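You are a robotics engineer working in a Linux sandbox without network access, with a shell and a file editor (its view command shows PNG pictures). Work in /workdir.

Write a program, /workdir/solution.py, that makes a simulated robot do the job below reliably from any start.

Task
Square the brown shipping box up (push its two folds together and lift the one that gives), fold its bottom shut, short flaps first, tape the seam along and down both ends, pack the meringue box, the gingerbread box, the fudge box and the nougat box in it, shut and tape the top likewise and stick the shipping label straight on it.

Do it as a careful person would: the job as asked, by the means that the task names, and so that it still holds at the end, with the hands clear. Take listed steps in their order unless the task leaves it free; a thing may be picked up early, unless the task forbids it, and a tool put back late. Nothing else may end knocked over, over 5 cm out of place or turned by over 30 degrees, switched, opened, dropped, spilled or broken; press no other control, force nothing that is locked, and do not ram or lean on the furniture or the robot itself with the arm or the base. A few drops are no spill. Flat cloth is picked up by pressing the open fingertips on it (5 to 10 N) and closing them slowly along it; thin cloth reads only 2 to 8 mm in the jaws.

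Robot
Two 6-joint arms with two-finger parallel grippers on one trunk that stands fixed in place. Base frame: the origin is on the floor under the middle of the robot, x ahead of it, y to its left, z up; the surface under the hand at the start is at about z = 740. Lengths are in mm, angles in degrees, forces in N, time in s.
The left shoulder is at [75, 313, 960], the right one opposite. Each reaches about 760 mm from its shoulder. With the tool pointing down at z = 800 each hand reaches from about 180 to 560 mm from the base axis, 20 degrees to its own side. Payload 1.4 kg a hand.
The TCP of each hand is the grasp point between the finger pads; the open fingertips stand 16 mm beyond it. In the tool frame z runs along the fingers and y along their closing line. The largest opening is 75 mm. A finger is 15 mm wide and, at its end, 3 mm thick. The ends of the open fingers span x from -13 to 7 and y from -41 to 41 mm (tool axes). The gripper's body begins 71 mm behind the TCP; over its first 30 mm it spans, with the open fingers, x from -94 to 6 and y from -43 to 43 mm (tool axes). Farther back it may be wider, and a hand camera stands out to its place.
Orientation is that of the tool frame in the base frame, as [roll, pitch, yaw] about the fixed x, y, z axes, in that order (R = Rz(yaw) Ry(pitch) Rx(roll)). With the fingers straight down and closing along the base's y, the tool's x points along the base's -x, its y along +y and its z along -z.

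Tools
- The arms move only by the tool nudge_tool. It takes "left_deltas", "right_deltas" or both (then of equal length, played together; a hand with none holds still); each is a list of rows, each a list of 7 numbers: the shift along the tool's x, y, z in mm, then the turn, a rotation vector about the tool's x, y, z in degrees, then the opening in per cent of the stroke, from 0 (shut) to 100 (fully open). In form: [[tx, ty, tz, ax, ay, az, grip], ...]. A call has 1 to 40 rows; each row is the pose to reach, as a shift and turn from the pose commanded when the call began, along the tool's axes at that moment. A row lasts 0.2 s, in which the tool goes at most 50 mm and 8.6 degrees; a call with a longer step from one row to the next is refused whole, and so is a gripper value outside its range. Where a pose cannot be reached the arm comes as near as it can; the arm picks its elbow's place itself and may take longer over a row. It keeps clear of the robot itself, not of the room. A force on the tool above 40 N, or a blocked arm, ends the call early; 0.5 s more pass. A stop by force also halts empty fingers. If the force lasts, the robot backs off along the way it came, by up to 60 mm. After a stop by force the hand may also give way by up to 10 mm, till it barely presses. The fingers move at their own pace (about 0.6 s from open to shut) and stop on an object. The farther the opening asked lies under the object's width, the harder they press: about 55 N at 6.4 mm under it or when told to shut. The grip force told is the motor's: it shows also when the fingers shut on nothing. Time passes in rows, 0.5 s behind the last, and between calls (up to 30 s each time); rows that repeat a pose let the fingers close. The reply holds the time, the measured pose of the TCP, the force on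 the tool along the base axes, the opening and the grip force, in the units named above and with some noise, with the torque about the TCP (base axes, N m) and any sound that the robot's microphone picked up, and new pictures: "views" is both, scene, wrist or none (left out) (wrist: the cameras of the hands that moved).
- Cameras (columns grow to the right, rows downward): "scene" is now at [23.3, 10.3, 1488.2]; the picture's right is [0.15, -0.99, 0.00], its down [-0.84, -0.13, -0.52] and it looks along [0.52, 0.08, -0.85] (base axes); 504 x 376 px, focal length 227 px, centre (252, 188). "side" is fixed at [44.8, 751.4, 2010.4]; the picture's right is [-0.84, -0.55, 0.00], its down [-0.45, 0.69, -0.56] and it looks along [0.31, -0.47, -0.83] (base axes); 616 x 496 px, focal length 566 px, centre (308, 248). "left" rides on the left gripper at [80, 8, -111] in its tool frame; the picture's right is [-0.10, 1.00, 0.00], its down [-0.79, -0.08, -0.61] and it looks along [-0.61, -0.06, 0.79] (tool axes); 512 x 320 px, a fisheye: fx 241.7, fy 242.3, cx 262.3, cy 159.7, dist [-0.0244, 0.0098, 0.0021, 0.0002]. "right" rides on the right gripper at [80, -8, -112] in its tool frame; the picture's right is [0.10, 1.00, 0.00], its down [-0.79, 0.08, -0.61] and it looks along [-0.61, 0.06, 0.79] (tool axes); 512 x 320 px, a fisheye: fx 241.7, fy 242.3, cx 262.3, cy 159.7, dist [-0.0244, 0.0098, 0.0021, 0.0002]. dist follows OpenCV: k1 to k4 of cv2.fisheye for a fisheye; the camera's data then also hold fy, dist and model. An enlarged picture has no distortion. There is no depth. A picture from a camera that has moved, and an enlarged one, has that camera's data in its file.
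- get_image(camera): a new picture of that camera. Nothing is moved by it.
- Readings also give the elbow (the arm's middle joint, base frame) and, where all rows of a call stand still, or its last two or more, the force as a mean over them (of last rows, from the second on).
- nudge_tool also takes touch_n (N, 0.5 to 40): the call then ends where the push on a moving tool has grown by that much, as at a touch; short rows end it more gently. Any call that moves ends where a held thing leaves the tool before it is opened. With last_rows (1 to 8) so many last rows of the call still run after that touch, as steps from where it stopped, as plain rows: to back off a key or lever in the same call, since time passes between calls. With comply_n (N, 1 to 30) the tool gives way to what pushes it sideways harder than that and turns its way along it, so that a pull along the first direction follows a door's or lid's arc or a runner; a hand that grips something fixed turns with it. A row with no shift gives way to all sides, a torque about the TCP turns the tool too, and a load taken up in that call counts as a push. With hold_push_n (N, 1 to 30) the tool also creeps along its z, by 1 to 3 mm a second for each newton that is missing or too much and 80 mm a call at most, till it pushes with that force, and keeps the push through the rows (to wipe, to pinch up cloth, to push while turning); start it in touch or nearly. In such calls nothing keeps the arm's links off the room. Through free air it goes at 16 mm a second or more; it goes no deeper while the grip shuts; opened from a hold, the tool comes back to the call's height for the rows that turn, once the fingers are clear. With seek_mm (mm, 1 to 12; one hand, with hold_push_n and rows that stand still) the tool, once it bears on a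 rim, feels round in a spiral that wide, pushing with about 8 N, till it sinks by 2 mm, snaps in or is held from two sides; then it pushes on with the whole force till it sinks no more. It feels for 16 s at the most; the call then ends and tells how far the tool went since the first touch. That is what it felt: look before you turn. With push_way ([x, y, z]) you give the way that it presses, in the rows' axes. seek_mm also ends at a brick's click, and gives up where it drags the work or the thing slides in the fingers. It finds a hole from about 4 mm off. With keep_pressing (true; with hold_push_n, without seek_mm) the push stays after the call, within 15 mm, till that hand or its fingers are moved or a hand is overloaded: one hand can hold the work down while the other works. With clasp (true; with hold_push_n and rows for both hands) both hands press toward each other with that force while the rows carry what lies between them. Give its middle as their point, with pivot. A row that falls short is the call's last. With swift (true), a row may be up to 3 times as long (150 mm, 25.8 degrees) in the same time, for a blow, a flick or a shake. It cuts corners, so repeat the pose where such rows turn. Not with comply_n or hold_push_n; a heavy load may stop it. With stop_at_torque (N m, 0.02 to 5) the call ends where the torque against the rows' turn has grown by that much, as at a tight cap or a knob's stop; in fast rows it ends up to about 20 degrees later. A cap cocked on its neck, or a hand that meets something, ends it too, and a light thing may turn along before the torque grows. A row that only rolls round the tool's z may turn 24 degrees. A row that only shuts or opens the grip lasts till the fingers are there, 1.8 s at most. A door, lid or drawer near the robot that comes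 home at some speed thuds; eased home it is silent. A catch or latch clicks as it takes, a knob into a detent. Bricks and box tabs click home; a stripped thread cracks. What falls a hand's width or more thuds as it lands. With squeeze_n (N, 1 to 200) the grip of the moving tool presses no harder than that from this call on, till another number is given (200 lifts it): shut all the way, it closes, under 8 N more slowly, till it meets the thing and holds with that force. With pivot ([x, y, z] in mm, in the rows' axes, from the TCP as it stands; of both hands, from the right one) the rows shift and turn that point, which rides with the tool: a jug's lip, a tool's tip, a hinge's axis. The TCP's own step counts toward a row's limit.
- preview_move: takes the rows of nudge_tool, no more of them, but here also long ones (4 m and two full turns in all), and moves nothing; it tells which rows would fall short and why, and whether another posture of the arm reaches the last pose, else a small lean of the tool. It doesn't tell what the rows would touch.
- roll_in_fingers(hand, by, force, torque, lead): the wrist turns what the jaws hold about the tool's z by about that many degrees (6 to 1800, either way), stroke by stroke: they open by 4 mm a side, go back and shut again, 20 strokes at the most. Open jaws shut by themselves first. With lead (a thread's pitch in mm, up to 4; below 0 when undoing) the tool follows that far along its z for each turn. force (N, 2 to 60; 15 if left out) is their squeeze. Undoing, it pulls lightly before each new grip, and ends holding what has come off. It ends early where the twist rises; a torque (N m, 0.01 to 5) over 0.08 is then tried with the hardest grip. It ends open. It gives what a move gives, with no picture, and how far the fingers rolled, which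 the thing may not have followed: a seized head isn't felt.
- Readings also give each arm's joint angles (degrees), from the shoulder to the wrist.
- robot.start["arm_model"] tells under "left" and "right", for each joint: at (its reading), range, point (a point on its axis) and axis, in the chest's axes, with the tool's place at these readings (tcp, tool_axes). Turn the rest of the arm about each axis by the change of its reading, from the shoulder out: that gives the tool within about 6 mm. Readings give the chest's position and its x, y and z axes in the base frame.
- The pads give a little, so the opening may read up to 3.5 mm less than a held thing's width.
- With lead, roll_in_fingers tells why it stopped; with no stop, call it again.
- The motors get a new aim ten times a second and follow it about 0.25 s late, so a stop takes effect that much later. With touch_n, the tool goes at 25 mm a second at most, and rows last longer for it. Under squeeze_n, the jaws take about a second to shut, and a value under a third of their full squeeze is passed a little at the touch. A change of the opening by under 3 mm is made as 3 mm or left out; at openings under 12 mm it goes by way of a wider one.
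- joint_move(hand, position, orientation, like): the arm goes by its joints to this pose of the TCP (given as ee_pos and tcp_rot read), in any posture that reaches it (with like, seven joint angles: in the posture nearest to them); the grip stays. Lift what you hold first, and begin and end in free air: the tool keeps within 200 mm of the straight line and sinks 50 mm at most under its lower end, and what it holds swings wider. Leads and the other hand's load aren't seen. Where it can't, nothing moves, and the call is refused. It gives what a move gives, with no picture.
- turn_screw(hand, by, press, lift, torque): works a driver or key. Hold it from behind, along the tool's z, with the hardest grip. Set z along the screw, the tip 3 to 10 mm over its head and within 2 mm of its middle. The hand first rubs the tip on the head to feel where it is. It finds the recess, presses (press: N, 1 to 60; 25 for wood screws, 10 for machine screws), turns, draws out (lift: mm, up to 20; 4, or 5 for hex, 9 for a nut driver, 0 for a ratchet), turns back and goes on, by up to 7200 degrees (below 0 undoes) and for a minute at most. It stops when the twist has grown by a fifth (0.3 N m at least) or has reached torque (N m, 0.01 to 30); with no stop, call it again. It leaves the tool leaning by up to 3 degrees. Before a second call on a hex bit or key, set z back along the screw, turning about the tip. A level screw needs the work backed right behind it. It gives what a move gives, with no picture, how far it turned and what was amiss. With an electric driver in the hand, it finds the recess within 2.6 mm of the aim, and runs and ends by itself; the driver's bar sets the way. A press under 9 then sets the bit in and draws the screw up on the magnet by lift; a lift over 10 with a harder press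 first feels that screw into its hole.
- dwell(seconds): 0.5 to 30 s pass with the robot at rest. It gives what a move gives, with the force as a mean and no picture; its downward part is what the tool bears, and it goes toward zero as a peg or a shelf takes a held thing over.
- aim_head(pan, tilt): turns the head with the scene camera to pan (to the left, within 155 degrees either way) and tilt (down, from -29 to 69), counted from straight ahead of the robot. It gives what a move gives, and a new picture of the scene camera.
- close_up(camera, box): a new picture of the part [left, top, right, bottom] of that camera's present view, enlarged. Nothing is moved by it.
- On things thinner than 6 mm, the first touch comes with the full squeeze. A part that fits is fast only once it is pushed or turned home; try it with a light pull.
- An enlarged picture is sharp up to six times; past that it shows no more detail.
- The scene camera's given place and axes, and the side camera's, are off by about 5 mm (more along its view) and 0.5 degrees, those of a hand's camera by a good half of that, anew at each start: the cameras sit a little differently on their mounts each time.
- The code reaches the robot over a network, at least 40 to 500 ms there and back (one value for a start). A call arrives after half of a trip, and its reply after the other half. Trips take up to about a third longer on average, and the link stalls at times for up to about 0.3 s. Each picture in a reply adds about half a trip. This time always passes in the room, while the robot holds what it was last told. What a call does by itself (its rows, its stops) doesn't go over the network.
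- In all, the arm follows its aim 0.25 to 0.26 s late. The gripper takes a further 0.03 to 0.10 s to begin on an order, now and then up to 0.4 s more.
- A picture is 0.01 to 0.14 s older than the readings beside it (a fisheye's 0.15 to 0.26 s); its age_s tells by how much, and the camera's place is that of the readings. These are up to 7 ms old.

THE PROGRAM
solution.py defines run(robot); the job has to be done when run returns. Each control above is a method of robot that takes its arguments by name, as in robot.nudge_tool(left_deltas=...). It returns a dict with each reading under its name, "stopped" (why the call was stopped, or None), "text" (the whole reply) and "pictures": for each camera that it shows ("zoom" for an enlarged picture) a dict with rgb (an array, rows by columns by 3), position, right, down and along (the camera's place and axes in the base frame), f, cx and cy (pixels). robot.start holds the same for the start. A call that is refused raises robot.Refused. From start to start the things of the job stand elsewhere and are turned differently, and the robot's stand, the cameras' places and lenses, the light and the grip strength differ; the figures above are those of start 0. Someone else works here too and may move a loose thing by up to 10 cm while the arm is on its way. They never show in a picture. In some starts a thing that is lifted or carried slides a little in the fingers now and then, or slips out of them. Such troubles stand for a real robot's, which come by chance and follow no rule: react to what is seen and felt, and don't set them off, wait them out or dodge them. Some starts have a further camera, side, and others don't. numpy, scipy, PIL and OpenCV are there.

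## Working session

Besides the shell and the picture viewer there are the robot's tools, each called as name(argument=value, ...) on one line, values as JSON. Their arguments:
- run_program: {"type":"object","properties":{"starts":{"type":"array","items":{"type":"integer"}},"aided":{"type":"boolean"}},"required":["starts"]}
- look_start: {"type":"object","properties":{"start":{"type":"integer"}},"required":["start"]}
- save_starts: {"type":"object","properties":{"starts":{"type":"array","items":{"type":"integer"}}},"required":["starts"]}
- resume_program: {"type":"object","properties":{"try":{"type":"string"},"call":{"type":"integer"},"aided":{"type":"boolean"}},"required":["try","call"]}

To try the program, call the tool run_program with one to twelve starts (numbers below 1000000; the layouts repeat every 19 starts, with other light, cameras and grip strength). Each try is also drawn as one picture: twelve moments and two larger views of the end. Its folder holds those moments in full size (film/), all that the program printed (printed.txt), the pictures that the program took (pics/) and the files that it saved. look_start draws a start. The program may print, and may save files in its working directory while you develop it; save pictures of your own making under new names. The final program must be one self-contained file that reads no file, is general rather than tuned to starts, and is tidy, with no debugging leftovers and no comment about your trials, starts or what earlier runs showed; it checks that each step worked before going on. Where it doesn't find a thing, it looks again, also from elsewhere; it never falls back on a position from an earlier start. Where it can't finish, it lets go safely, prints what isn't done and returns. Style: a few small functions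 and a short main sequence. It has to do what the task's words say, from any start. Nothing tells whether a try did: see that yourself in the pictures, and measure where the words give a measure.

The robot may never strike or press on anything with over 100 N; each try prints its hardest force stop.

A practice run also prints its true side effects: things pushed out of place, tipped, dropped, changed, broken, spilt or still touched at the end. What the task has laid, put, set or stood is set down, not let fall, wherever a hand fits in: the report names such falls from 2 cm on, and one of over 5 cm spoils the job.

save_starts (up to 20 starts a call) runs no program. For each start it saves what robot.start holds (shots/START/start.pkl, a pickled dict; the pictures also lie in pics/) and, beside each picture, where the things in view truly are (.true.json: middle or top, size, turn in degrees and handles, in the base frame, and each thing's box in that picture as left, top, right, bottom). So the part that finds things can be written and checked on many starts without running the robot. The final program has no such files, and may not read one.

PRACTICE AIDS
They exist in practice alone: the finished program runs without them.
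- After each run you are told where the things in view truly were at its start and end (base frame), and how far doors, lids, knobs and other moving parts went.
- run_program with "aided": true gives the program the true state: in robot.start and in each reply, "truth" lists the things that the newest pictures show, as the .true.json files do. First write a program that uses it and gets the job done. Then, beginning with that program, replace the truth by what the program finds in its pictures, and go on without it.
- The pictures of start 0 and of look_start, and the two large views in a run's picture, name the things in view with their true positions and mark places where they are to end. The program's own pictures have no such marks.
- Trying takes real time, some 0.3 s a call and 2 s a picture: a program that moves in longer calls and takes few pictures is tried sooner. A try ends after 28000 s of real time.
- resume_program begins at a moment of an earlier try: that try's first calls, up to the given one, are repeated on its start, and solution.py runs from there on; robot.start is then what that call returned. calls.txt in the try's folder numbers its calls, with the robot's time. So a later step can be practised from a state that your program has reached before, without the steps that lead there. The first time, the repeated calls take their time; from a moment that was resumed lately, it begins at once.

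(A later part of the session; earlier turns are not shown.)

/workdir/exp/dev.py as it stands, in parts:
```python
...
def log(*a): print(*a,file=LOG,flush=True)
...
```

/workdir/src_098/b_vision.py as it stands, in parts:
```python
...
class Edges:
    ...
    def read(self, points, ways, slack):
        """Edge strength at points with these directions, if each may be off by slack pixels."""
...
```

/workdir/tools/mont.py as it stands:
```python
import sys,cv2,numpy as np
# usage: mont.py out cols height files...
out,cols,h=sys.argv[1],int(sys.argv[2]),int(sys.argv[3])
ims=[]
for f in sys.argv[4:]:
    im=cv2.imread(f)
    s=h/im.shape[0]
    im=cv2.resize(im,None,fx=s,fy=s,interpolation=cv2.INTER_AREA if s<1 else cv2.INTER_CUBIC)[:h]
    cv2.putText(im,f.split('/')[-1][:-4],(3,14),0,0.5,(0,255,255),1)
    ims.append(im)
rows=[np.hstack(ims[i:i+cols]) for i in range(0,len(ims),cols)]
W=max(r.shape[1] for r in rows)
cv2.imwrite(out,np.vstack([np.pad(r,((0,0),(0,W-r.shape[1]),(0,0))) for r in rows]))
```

```bash
cd /workdir; ls runs/111_start15/s | tr '\n' ' ' | cut -c1-600; echo; python3 tools/mont.py view/a.png 3 420 runs/111_start15/s/0418.png runs/111_start18/s/0406.png runs/111_start18/s/0774.png runs/111_start25/s/0652.png runs/111_start25/s/0679.png runs/111_start25/s/0711.png; sed -n 84,104p runs/111_start18/log.txt | cut -c1-250
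```

```text
0025.png 0066.png 0104.png 0122.png 0128.png 0157.png 0185.png 0237.png 0245.png 0255.png 0304.png 0355.png 0374.png 0399.png 0418.png 0441.png 0461.png 0486.png 0532.png 0620.png 0649.png 0660.png 0666.png 0672.png 0678.png 

search (44, 88, 52, 88) [440.5 -10.1 871. ] 66.1 0.49 0.85 (44, 88, 52, 88):1.49 (90, 90, 90, 90):1.36
flaps (39, 88, 54, 88) [440.4  -9.9 871. ] 66.0 0.54
easiest 0 -5 0.0
found tape gun [ 298.9 -270.4  769. ] -2.1 0.64
easiest 0  0.0
confirm tape gun [-0.7 -0.5] 0.82 [-0.8 -0.5] 0.82
see gun right [-4.2 -3.5 -1.7] [ 0.   0.6 -4.1] 0.79
see gun right [-3.9  0.3 -1.5] [ 0.   0.7 -2.9] 0.82
see gun left [ 4.4 -1.4  1.7] [ 0.  -1.4  2.2] 0.79
see gun right [-5.9  6.7  1.1] [-0.  -0.1 -4.3] 0.78
route right 7 (0, 21) 80.01112758701973 19.014726125000436
confirm shipping box [1.2 0.8] 0.48 [1.1 0.6] 0.48
   gun [ 642.8  -99.9 1171.2] [593.3 -74.  946.6] box [440.4  -9.9 871. ] [{'centre': [651.0, -101.0, 1076.0], 'yaw': 149.0, 'tilt': 91, 'handles': [[643.0, -98.0, 1171.0]]}]
#386 shut! -2.4 | bbf=57 bw=91 fbf=78 ftf=-2 lbf=89 lw=89 rbf=89 | in [443.0, 7.0, 916.0] -24.0 | tips [358.1  15.8 921.1] [ 643.2  -86.9 1120.8] | F [-3 -2 22] [-13  -3  -7]
search (90, 90, 90, 90) [444.7   1.3 871. ] 65.3 0.46 0.93 (90, 90, 90, 90):1.46
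flaps (90, 90, 90, 90) [447.   -0.1 871. ] 65.6 0.47
[-148.  -68.   97.] [-146.3    1.5  -71.5] trim [0. 0. 0.] 0 0 L [84.8 23.5  2.5] [ 1.  1. 22.] [ 5.  3. -8.]
[-126.  -68.   97.    2.    0.] [-120.3   -2.3  -69.3] trim [-0.   2.3  5.2] 0 0 L [84.3 23.4  2.6] [ 2.  1. 21.] [-10.  -6.  -6.]
[-126.  -68.   97.    4.    0.] [-119.4   -2.3  -68.2] trim [-0.   2.8  5.3] 0 0 L [84.3 23.4  2.6] [ 1.  1. 21.] [-7. -4. -8.]
[-126.  -68.   97.    6.    0.] [-117.4   -2.1  -68.5] trim [-0.   3.   5.2] 0 0 L [84.8 23.3  2.1] [ 2.  2. 22.] [-9. -4. -6.]
[-126.  -68.   97.    9.    0.] [-113.9   -3.1  -67.1] trim [-0.   3.4  5. ] 0 0 L [84.8 23.3  2.1] [ 3.  1. 22.] [-13.  -4.  -7.]
```

View /workdir/view/a.png

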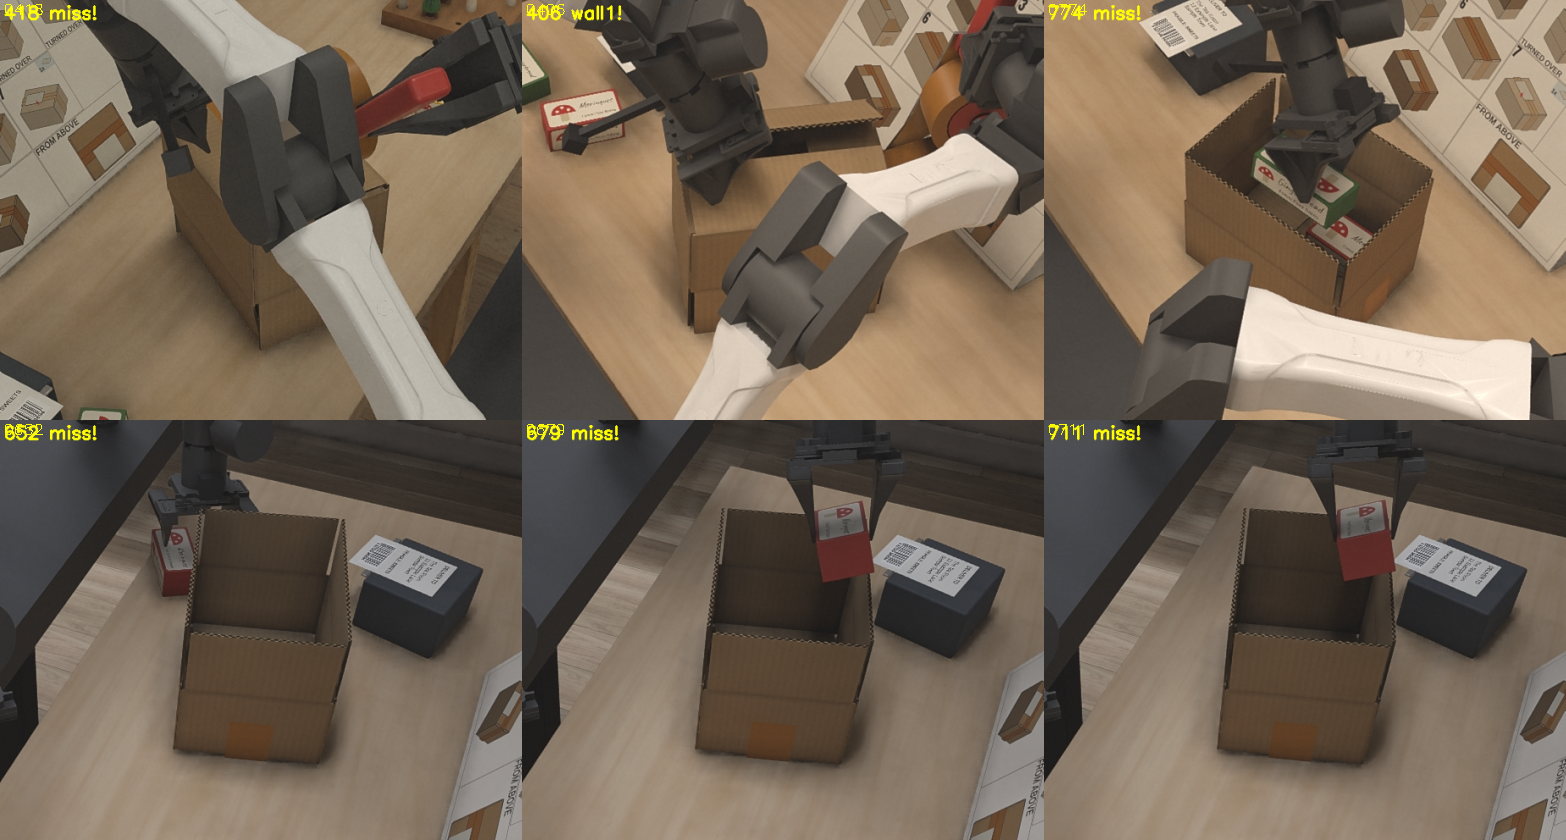

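```bash
cd /workdir; sed -n 262,300p runs/111_start29/log.txt | cut -c1-200; ls runs/111_start29/ ; ls runs/111_start29/s | tr '\n' ' '; grep -h "shut!" runs/111_start*/log.txt | cut -c1-190; grep -h -A3 "shut!" runs/111_start*/log.txt | grep -o " L \[[^]]*\]"
```

```text
== 10 pack call 807 t=1546 22:15 cpu 87
search (0, 0, 0, 0) [444.4  -5.3 792.5] 84.4 0.53 0.77 (0, 0, 0, 0):1.53
flaps (0, 0, 3, 0) [444.3  -5.2 792.5] 84.4 0.54
easiest 0 -5 0.0
#826 moved! | bw=90 fbf=90 lw=90 rbf=90 rw=90 | in [408.0, -9.0, 750.0] 105.0 | tips [318.8  -1.1 897.5] [ 252.5 -478.7  996.5] | F [-2  1  2] [ 2 -2  2]
search (0, 0, 0, 0) [403.4  -4.1 792.5] 14.9 0.53 0.82 (0, 0, 0, 0):1.53
flaps (-3, 0, 0, 0) [403.5  -3.8 792.5] 14.7 0.54
easiest 0 -5 0.0
found meringue box [215.1 362.1 740. ] -94.3 0.68
easiest 7 [57, 20, 180] 7.5
confirm meringue box [-3.2 -4.2] 0.87 [-3.5 -6.6] 0.88
MISS pack the fingers missed the meringue box
== None withdraw call 842 t=1619 22:16 cpu 93
#843 miss! | rw=90 | in [408.0, -9.0, 748.0] 105.0 | tips [211.4 382.2 761.6] [ 252.  -478.6  996.5] | F [0 1 5] [ 2 -2  1]
search (0, 0, 0, 0) [403.4  -4.1 792.5] 14.8 0.53 0.82 (0, 0, 0, 0):1.53
flaps (-3, 0, 0, 0) [403.6  -3.9 792.5] 14.7 0.54
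easiest 0 -5 0.0
found meringue box [216.9 361.9 740. ] -94.3 0.65
easiest 7 [57, 20, 180] 7.4
confirm meringue box [-2.8 -3.1] 0.88 [-2.9 -3.1] 0.89
easiest 0 0 0.0
confirm shipping box [ 0.5 -0.3] 0.54 [ 0.3 -0.2] 0.54
#876 down! 2.5 | bbf=90 bw=90 fbf=90 lbf=90 lw=90 rbf=90 | in [412.0, -9.0, 748.0] 106.0 | tips [458.8 -62.4 776.5] [ 251.5 -479.   996.9] | F [0 0 4] [ 1 -1  1]
== 11 pack call 879 t=1689 22:18 cpu 98
search (0, 0, 0, 0) [413.9  -2.4 792.5] 16.0 0.52 0.84 (0, 0, 0, 0):1.52
flaps (0, 0, 0, 0) [413.8  -2.5 792.5] 16.0 0.53
easiest 0 -5 0.0
found gingerbread box [300.9 466.8 740. ] 6.7 0.62
easiest 10 [63, 0, 0] 1.0
confirm gingerbread box [-2.   2.1] 0.88 [-1.9  2.2] 0.88
MISS pack the fingers missed the gingerbread box
== None withdraw call 894 t=1714 22:18 cpu 101
#895 miss! |  | in [418.0, -9.0, 748.0] 106.0 | tips [320.3 471.5 755.8] [ 251.9 -479.3  996.9] | F [-3 -4  2] [ 0 -1  0]
search (0, 0, 0, 0) [413.4  -2.6 792.5] 16.1 0.53 0.85 (0, 0, 0, 0):1.53
flaps (0, 0, 0, 0) [413.6  -2.8 792.5] 16.0 0.53
easiest 0 -5 0.0
found gingerbread box [353.5 397.6 740. ] -177.4 0.63
easiest 1 [57, 0, 180] 0.1
confirm gingerbread box [ 1.7 -1.2] 0.88 [ 1.7 -1.3] 0.88
calls.txt
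ck
film
film.png
log.txt
pics
printed.txt
s
solution.py
0089.png 0139.png 0169.png 0194.png 0236.png 0273.png 0294.png 0300.png 0330.png 0358.png 0387.png 0394.png 0404.png 0491.png 0511.png 0547.png 0568.png 0589.png 0608.png 0633.png 0675.png 0769.png 0799.png 0826.png 0843.png 0876.png 0895.png 0930.png 0972.png 1009.png 1037.png 1070.png 1102.png 1106.png 1116.png 1202.png 1229.png 1252.png 1299.png 1392.png 1422.png #315 shut! -3.5 | bbf=90 bw=92 fbf=90 lbf=90 lw=88 rbf=90 | in [448.0, 25.0, 916.0] -23.0 | tips [359.7  46.5 920. ] [ 639.2  -59.8 1140.5] | F [-2 -1 24] [-5 -1 -3]
#397 shut! -4.7 | bbf=90 bw=91 fbf=90 lbf=90 lw=89 rbf=90 | in [447.0, 5.0, 916.0] -24.0 | tips [357.8  20.7 918.8] [ 643.2  -84.6 1129.4] | F [-3 -1 22] [-13  -2  -8]
#404 shut! -6.1 | bbf=90 bw=92 fbf=90 lbf=90 lw=88 rbf=90 | in [439.0, -2.0, 916.0] -24.0 | tips [357.1  24.2 917.4] [ 639.3  -87.1 1128.7] | F [-1 -1 22] [-15  -1  -8]
#355 shut! -3.0 | bbf=90 bw=90 fbf=90 ftf=-7 lbf=90 lw=90 rbf=90 | in [439.0, -14.0, 915.0] -30.0 | tips [353.4  19.  920.5] [ 621.9 -117.1 1133.6] | F [-1 -3 24] [-12   0  -8]
#441 shut! -5.2 | bbf=90 btf=7 bw=91 fbf=90 lbf=90 lw=89 rbf=90 | in [435.0, -21.0, 916.0] -30.0 | tips [358.6  26.2 918.3] [ 620.  -115.2 1135.5] | F [-1 -1 24] [-10   0  -8]
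#386 shut! -2.4 | bbf=57 bw=91 fbf=78 ftf=-2 lbf=89 lw=89 rbf=89 | in [443.0, 7.0, 916.0] -24.0 | tips [358.1  15.8 921.1] [ 643.2  -86.9 1120.8] | F [-3 -2 22] [-13  -3  -7]
#469 shut! -6.9 | bbf=90 bw=91 fbf=90 lbf=90 lw=89 rbf=90 | in [437.0, 8.0, 916.0] -28.0 | tips [359.3  42.3 916.6] [ 631.5  -96.4 1122.9] | F [-1  0 24] [-12  -2  -8]
#1107 shut! -4.1 | bbf=90 btf=90 bw=91 fbf=90 ftf=87 rbf=90 rtf=90 rw=89 | in [440.0, -11.0, 748.0] 153.0 | tips [355.3   8.4 840.9] [ 635.9 -104.5 1048.2] | F [-1  0 24] [-10  -1  -5]
#436 shut! -0.0 | bbf=90 bw=92 fbf=90 lbf=90 lw=88 rbf=90 | in [439.0, -14.0, 916.0] -21.0 | tips [365.7  21.6 923.5] [ 647.3  -73.8 1134.5] | F [-1 -1 24] [-10   0  -8]
#465 shut! -1.2 | bbf=90 bw=92 fbf=90 lbf=90 lw=88 rbf=90 | in [439.0, -14.0, 916.0] -20.0 | tips [364.1  15.8 922.3] [ 649.5  -68.8 1134.5] | F [-1  0 26] [-14  -1  -9]
#498 shut! 0.6 | bbf=90 bw=92 fbf=90 lbf=90 lw=88 rbf=90 | in [440.0, -16.0, 916.0] -19.0 | tips [365.5  14.4 924.1] [ 649.9  -69.7 1134.3] | F [-1  0 25] [-14   0  -9]
#525 shut! 0.3 | bbf=90 bw=92 fbf=90 lbf=90 lw=88 rbf=90 | in [441.0, -16.0, 916.0] -18.0 | tips [366.3  11.9 923.8] [ 653.7  -65.5 1139.7] | F [-1  0 25] [-16   0 -10]
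#409 shut! -4.7 | bbf=90 bw=91 fbf=90 lbf=90 lw=89 rbf=90 | in [445.0, -39.0, 916.0] -25.0 | tips [367.7 -15.9 918.8] [ 647.3 -128.2 1112.2] | F [-2  0 20] [-9 -1 -6]
#1093 shut! -6.7 | bbf=90 btf=90 bw=91 fbf=90 ftf=90 rbf=90 rtf=90 rw=89 | in [443.0, -34.0, 748.0] 157.0 | tips [359.3  -7.  838.3] [ 644.1 -112.5 1040.8] | F [-1  1 23] [-10   1   0]
#1190 shut! -6.3 | bbf=90 btf=90 bw=91 fbf=90 ftf=90 rbf=90 rtf=90 rw=89 | in [444.0, -33.0, 748.0] 156.0 | tips [357.9 -10.2 838.7] [ 641.8 -117.2 1040. ] | F [ 1  0 22] [-11   1  -5]
#391 shut! -5.0 | bbf=90 bw=92 fbf=90 lbf=90 lw=88 rbf=90 | in [439.0, -30.0, 916.0] -23.0 | tips [362.9  -6.  918.5] [ 638.8 -122.9 1125. ] | F [-1 -1 23] [-10   0  -7]
#491 shut! 1.7 | bbf=55 bw=91 fbf=79 ftf=-2 lbf=89 lw=89 rbf=89 | in [447.0, 0.0, 916.0] -23.0 | tips [357.9  14.4 925.2] [ 640.   -84.8 1124.7] | F [-2 -1 24] [-12  -1  -9]
#589 shut! -2.3 | bbf=90 bw=90 fbf=90 lbf=90 lw=90 rbf=90 | in [447.0, -9.0, 916.0] -24.0 | tips [359.1  25.2 921.2] [ 623.2  -75.9 1112.6] | F [-2 -2 22] [-12  -1  -8]
#1202 shut! -4.2 | bbf=90 btf=90 bw=90 fbf=90 ftf=90 rbf=90 rtf=90 rw=90 | in [444.0, -20.0, 748.0] 156.0 | tips [362.5  19.4 840.8] [ 643.1  -95.6 1052.8] | F [-2 -1 24] [-11   0  -5]
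#429 shut! -4.2 | bbf=90 bw=90 fbf=90 lbf=90 lw=90 rbf=90 | in [443.0, -9.0, 916.0] -23.0 | tips [365.   25.  919.3] [ 648.1  -79.7 1087.6] | F [-3  0 24] [-13   0  -7]
#523 shut! -5.1 | bbf=90 bw=91 fbf=90 lbf=90 lw=90 rbf=90 | in [446.0, -5.0, 916.0] -23.0 | tips [366.4  27.6 918.4] [ 640.2  -77.9 1123.5] | F [-3  2 22] [-12  -1  -7]
 L [83.2  6.9 -1.2]
 L [84.2 16.9 -2.1]
 L [85.7  8.9 -3.5]
 L [81.1 21.8 -1. ]
 L [81.4  3.1 -4. ]
 L [84.8 23.5  2.5]
 L [84.2  3.6 -5.3]
 L [81.7 18.3 -2.3]
 L [80.4  4.2 -3.3]
 L [85.   3.2 -4. ]
 L [85.6  8.6 -4. ]
 L [82.2  5.5 -3.1]
 L [79.8 25.   5.4]
 L [84.4  7.3  1.5]
 L [78.4  2.2 -2. ]
 L [80.3  5.7 -2.7]
 L [81.2  7.5 -4.6]
```

```bash
cd /workdir; sed -n 20,82p runs/111_start3/log.txt | cut -c1-170; sed -n 118,140p runs/111_start3/log.txt | cut -c1-220
```

```text
easiest 0 [0, 75] 0.0
confirm shipping box [0.1 0.1] 0.57 [0.1 0. ] 0.57
touch -10 {'left': -1.5, 'right': -1.8}
#89 slid! | bw=178 lw=2 rw=2 | in [409.0, 68.0, 823.0] -95.0 | tips [452.2  86.  749.9] [430.5 -89.1 750.6] | F [-6 -1  6] [8 2 5]
search 3 [447.1  -6.6 740. ] -5.0 0.49 0.92 3:1.49
terms 0 0 0 0 0
room [440.   -3.5] -8.0 14 1
terms 0 0 0 0 0
easiest 0 [0, 75] 0.0
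confirm shipping box [-0.1  0.2] 0.57 [-0.1  0.1] 0.57
touch -10 {'left': -0.6, 'right': -2.5}
#108 slid! | bw=178 lw=2 rw=2 | in [409.0, 69.0, 823.0] -95.0 | tips [448.3  84.3 750.2] [430.3 -91.4 750.7] | F [ 2 -4  5] [4 0 6]
search 3 [446.4  -5.5 740. ] -5.1 0.48 0.93 3:1.48
terms 0 0 0 0 0
room [440.   -3.5] -8.0 12 2
terms 0 0 0 0 0
easiest 2 [150, 0] 2.0
easiest 12 [-30, 62, 24] 2.7
confirm shipping box [-1.5  0.6] 0.46 [-1.4  0.6] 0.46
touch -10 {'left': -0.7, 'right': 0.2}
outside [-12.6  -0.1  -7.4]
at [-4.   0.7 -7.1]
at [ 7.6 -0.4 -7.4]
touch -10 {'left': -2.3}
landed [15.3  0.3 -9. ]
bear {'left': array([-3.2,  2.2, -3.5])}
bearing [ 10.5   3.5 -13.9]
bear {'right': array([-2.5, -7.1,  1.3])}
bear {'right': array([-9.5,  9. ,  0.6])}
#149 held! | bw=178 lw=2 rw=2 | in [432.0, 82.0, 824.0] -96.0 | tips [331.2  68.2 738.5] [ 388.1 -114.3  858.3] | F [-4 -1 24] [ 2  0 -4]
search 3 [467.9   6.4 740. ] -6.1 0.49 0.92 3:1.49 7:1.36 12:1.24
MISS square_up the folds stay flat
== None withdraw call 155 t=299 21:48 cpu 22
#156 miss! |  | in [432.0, 82.0, 824.0] -96.0 | tips [260.4 494.7 999.4] [ 270.4 -460.8  992.3] | F [ 0  0 -5] [-4  5 -4]
search 3 [467.5   6.5 740. ] -6.1 0.49 0.93 3:1.49 11:1.25 20:1.05
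easiest 13  0.5
terms 0 0 0 0 0
room [455.    6.5] 8.0 2 0
terms 0 0 0 0 0
easiest 4 [145, 0] 4.0
easiest 0 [-30, 85, 24] 0.0
confirm shipping box [-1.9  0.9] 0.46 [-1.8  0.8] 0.46
touch -10 {'left': -0.7, 'right': -2.3}
outside [-11.    1.2  -7. ]
at [-3. -1. -7.]
at [ 7.   0.3 -7.8]
touch -10 {'left': -2.3}
landed [13.   2.5 -9.7]
bear {'left': array([-4.4,  1.7, -2.8])}
bearing [  7.    6.5 -13.6]
bear {'right': array([-0.8, 13.7,  7.7])}
bear {'right': array([-5.3, 10.6,  0.5])}
MISS square_up the box slides from under the left hand
== None withdraw call 189 t=359 21:49 cpu 27
#190 miss! | bw=176 lw=4 | in [460.0, 104.0, 823.0] -104.0 | tips [350.2  85.2 738.5] [ 400.3 -129.4  748.3] | F [-2 -1 21] [ 6  0 -3]
search 3 [491.5  22.6 740. ] -16.7 0.49 0.94 3:1.49 11:1.33 20:1.16
easiest 0  0.0
terms 0 0 0 0 0
room [455.   10.6] 0.0 53 0
terms 0 0 0 0 0
easiest 0 [0, 75] 0.0
confirm shipping box [0.4 0.3] 0.56 [0.6 0.1] 0.56
touch -10 {'left': -2.0, 'right': -1.2}
flaps (0, 0, 3, 6) [409.6 -12.4 871. ] 16.1 0.5
== 5 fold_short call 329 t=668 21:54 cpu 47
search (0, 0, 0, 81) [413.   -9.5 871. ] 11.7 0.4 0.85 (0, 0, 0, 81):1.40 (0, 0, 0, 0):1.37 (0, 81, 0, 0):1.31
flaps (0, 0, 6, 93) [409.5 -12.2 871. ] 16.1 0.44
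easiest 0 -5 0.0
confirm shipping box [0.2 1.3] 0.47 [0.1 1.2] 0.47
#354 held! | bw=92 lbf=105 lw=88 rbf=131 rw=88 | in [409.0, -16.0, 917.0] -76.0 | tips [392.4  36.2 900.7] [415.7 -76.5 877.1] | F [ 4 -9 16] [-2  3  6]
search (0, 81, 0, 81) [412.4 -11.  871. ] 12.7 0.46 0.9 (0, 81, 0, 81):1.46 (0, 81, 0, 0):1.39 (0, 0, 0, 81):1.31
flaps (-3, 78, 3, 69) [412.8 -10.8 871. ] 13.0 0.49
== 6 fold_long call 359 t=736 21:55 cpu 55
search (0, 81, 0, 81) [409.5  -9.6 871. ] 14.7 0.45 0.89 (0, 81, 0, 81):1.45 (0, 86, 48, 86):1.25 (44, 88, 52, 88):1.16
flaps (0, 75, 36, 69) [409.5 -10.  871. ] 14.6 0.47
easiest 0 -5 0.0
easiest 0 [-10, 0, 63] 0.0
#393 flat! | bw=92 lbf=74 lw=88 rbf=106 rw=88 | in [410.0, -18.0, 916.0] -75.0 | tips [308.9  49.6 973. ] [431.2 -22.8 903.6] | F [-2  2  4] [ 3 -3  5]
presser off
#400 bent! 74 | bbf=-9 btf=5 bw=88 fbf=48 lbf=87 lw=92 rbf=122 rw=92 | in [398.0, -21.0, 924.0] -93.0 | tips [366.8  65.  968.1] [430.8 -25.9 890.5] | F [-2  1 18] [ 3 -1 -4]
easiest 0 -5 0.0
#410 moved! | bw=91 fbf=46 lbf=88 lw=89 rbf=86 rw=89 | in [433.0, -34.0, 923.0] -32.0 | tips [348.3 -19.5 971.7] [ 417.1  -22.1 1036.4] | F [0 1 6] [ 2  1 -3]
search (44, 88, 52, 88) [429.2 -20.5 871. ] 58.2 0.44 0.92 (44, 88, 52, 88):1.44 (0, 86, 48, 86):1.31
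flaps (42, 88, 30, 88) [429.4 -20.4 871. ] 58.2 0.48
== 7 tape call 416 t=869 21:58 cpu 61
search (44, 88, 52, 88) [429.  -20.6 871. ] 58.1 0.45 0.9 (44, 88, 52, 88):1.44 (90, 90, 90, 90):1.38
```

```bash
cd /workdir; python3 - <<'E'
import glob,re
for f in sorted(glob.glob('runs/111_start*/log.txt')):
    L=open(f).read().split('\n')
    for i,l in enumerate(L):
        if l.startswith('outside'):
            way=[x for x in L[i-5:i] if x.startswith('easiest')]
            srch=[x for x in L[:i] if x.startswith('search')][-1]
            out=[x for x in L[i+1:i+16] if x.startswith(('at ','landed','bear','search','MISS'))]
            s=' '.join(out)
            s=re.sub(r"array\(|\)|\{|\}|'left': |'right': |bear ","",s)
            s=re.sub(r'\s+',' ',s)
            print(f.split('/')[1][9:],srch.split()[2:6],[w[w.index('['):w.index(']')+1] for w in way if '[' in w],s[s.index('at',5):][:200])
E
sed -n 44,54p runs/111_start29/log.txt | cut -c1-200; python3 tools/mont.py view/a.png 3 420 runs/111_start3/s/0149.png runs/111_start3/s/0190.png runs/111_start3/s/0354.png
```

```text
1 ['[449.6', '79.1', '740.', ']'] ['[150, 0]', '[-30, 70, 24]'] at [ 8.3 -0.8 -7.2] landed [16.6 -1.2 -8.6] [-3. , 0.5, -3.4] bearing [ 13.1 -0.9 -12.3] [-3.7, 2.3, 0.8] [-0.8, -0.6, -0.6] search 17 [464.9 76.9 740. ] -0.4 0.49 0.89 17:1.47 12:1.42 7:1.33 [ 1.2, -
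11 ['[457.1', '67.5', '740.', ']'] ['[150, 0]', '[-30, 85, 24]'] at [ 8.4 -1. -7.7] landed [15.3 -2.2 -8.6] [-4.3, -0.2, -3.4] bearing [ 9.9 -2.5 -13.1] [2.7, 4.3, 6.1] [ 0.6, -0.2, 3.2] search 17 [473.4 65.1 740. ] 0.1 0.48 0.89 17:1.46 12:1.40 7:1.32 [ 0.5, -2.1,
12 ['[449.2', '-46.', '740.', ']'] ['[155, 0]', '[-30, 54, 24]'] at [ 8.1 0. -7.9] landed [14.1 -2.7 -9.2] [-2. , 0.3, -2.5] bearing [ 10.9 -3.3 -12.7] [-2.9, 6.2, 1.9] [-2.2, 0.2, -1.1] search 17 [462.7 -48.7 740. ] -8.2 0.48 0.93 17:1.47 12:1.39 7:1.32 [ 0.5, -0.
15 ['[440.3', '32.9', '740.', ']'] ['[145, 0]', '[-30, 70, 24]'] at [ 7.9 0.6 -7.6] landed [17.7 -2. -8.2] [-2.3, 0.8, -3.5] bearing [ 14.1 -1.1 -12.4] [2. , 0.1, 1.9] [-0.8, -0.6, -0. ] search 17 [458.2 27.1 740. ] -10.4 0.49 0.93 17:1.49 12:1.36 23:1.30 [-2.5, -4
16 ['[486.8', '-61.3', '740.', ']'] ['[150, 0]', '[0, 85, 24]'] at [ 8.7 -0.1 -6.8] landed [16. -4. -8.5] [-2.9, -0.5, -4.6] bearing [ 12.9 -4.4 -13.8] [-1.6, 3.2, 1.4] [ 0.2, 0.3, -0.3] search 12 [503.6 -64. 740. ] -2.9 0.49 0.93 12:1.48 17:1.46 7:1.38 [-0.5, 0.1
18 ['[457.7', '43.1', '740.', ']'] ['[150, 0]', '[25, 85, 24]'] at [ 9. 0.7 -7.7] landed [18.8 -0.4 -9. ] [-2.3, -0.2, -3.5] bearing [ 16.3 -0.2 -12.9] [-1.6, 5.8, 3.7] [ 0. , 1.1, -0.2] search 17 [474.7 41. 740. ] -3.3 0.47 0.92 17:1.46 12:1.40 7:1.33 [-0.3, 0.5,
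19 ['[485.', '78.4', '740.', ']'] ['[150, 0]', '[-30, 85, 24]'] at [ 7.9 0.9 -7.3] landed [15.9 -0.5 -9. ] [-2.5, -0.8, -2.7] bearing [ 11.6 -1.4 -12.9] [-1.7, 1.6, 2.8] [-2.7, 0.5, -1.6] search 12 [505.9 73.6 740. ] -0.9 0.48 0.95 12:1.48 17:1.46 7:1.36 [ 0.3, -2
25 ['[434.5', '-84.', '740.', ']'] ['[155, 8]', '[-30, 85, 24]'] at [ 9.3 0. -6.7] landed [17.8 -4.4 -6.9] [-4.6, -0.4, -5.4] bearing [ 11.4 -5.1 -13.5] [1.8, 1.1, 2.8] [-0.2, -0.6, 0.7] search 17 [451.1 -92.1 740. ] -9.3 0.49 0.9 17:1.46 12:1.39 7:1.31 [ 1.7, -0.3
27 ['[', '453.8', '-103.9', '740.'] ['[155, 0]', '[-30, 85, 24]'] at [ 8.4 0.9 -7.5] landed [14.1 0.6 -8.7] [-4. , 2.8, -4.2] bearing [ 9. 2.7 -13.7] [-2.4, 5.7, 2.1] [ 0.4, 0.5, -0.2] search 17 [ 464.3 -105.9 740. ] -4.2 0.47 0.9 17:1.44 12:1.42 7:1.32 [2.5, 5.5, 0
29 ['[445.3', '48.5', '740.', ']'] ['[155, 0]', '[-30, 85, 24]'] at [ 7.4 1.1 -7.2] landed [14.1 -0.8 -8.6] [-3.1, -0.3, -2.4] bearing [ 10.9 -0.4 -12.2] [4.2, 2.6, 5.1] [ 0. , -0.6, 1.1] search 7 [466.9 -2.8 740. ] -1.2 0.52 0.9 7:1.50 3:1.49 12:1.34 [-2.4, 8.6, 0
29 ['[459.', '40.9', '740.', ']'] ['[150, 0]', '[-30, 85, 16]'] at [ 7.2 0.3 -7.8] landed [12.1 -1.1 -8. ] [-4.2, 0.3, -3.2] bearing [ 7.3 -1.2 -12.1] [1.1, 4.7, 4. ] [-0.4, 0.2, 2. ] search 17 [470.9 39.9 740. ] -1.2 0.51 0.91 17:1.50 12:1.42 7:1.34 [-2.8, -2.4, 
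3 ['[446.4', '-5.5', '740.', ']'] ['[150, 0]', '[-30, 62, 24]'] at [ 7.6 -0.4 -7.4] landed [15.3 0.3 -9. ] [-3.2, 2.2, -3.5] bearing [ 10.5 3.5 -13.9] [-2.5, -7.1, 1.3] [-9.5, 9. , 0.6] search 3 [467.9 6.4 740. ] -6.1 0.49 0.92 3:1.49 7:1.36 12:1.24 MISS square_up
3 ['[467.5', '6.5', '740.', ']'] ['[145, 0]', '[-30, 85, 24]'] at [ 7. 0.3 -7.8] landed [13. 2.5 -9.7] [-4.4, 1.7, -2.8] bearing [ 7. 6.5 -13.6] [-0.8, 13.7, 7.7] [-5.3, 10.6, 0.5] MISS square_up the box slides from under the left hand search 3 [491.5 22.6 740. ]
3 ['[465.5', '13.4', '740.', ']'] ['[150, 0]', '[-30, 85, 24]'] at [ 9.6 -1.3 -6.5] landed [17.1 -0.8 -8.5] [-2.1, 1.6, -3.3] bearing [ 13.9 1.4 -12.2] [4.2, 3.4, 5. ] [-0.2, 0.5, 3.5] search 17 [481.4 7.4 740. ] -4.9 0.5 0.93 17:1.49 12:1.38 7:1.32 [-0.3, -1.6, 0
36 ['[475.1', '-33.2', '740.', ']'] ['[155, 0]', '[25, 85, 24]'] at [ 8.8 -0.8 -7.5] landed [14.3 -2. -8. ] [-3.6, -1.4, -3.9] bearing [ 9.8 -4.4 -13.2] [-0.6, 3.3, 1.9] [-0.1, -0.6, -0.7] search 12 [493. -35.7 740. ] -2.0 0.42 0.96 12:1.42 17:1.42 7:1.31 [-0.7, -0
search 7 [466.9  -2.8 740. ] -1.2 0.52 0.9 7:1.50 3:1.49 12:1.34
easiest 0 [-15, 85] 0.0
easiest 22 [-38, 54, 24] 19.7
confirm shipping box [ 0.1 -0.2] 0.53 [0.1 0. ] 0.53
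touch -10 {'left': -1.3}
bear {'left': array([-2.4,  8.6,  0.4]), 'right': array([ 9.7, 11.9, 10.1])}
search 17 [453.4  -7.4 740. ] -4.5 0.29 0.81 17:1.29 45:1.14 55:1.08
MISS square_up the folds don't give
== None withdraw call 168 t=307 21:48 cpu 22
#169 miss! | bw=175 lw=5 rw=5 | in [431.0, 74.0, 823.0] -91.0 | tips [454.  198.9 739.3] [425.2 -81.1 874.9] | F [-9  4  8] [ 1 -1 -5]
search 3 [468.4  -0.2 740. ] -0.9 0.51 0.95 3:1.51 11:1.33 20:1.13
```

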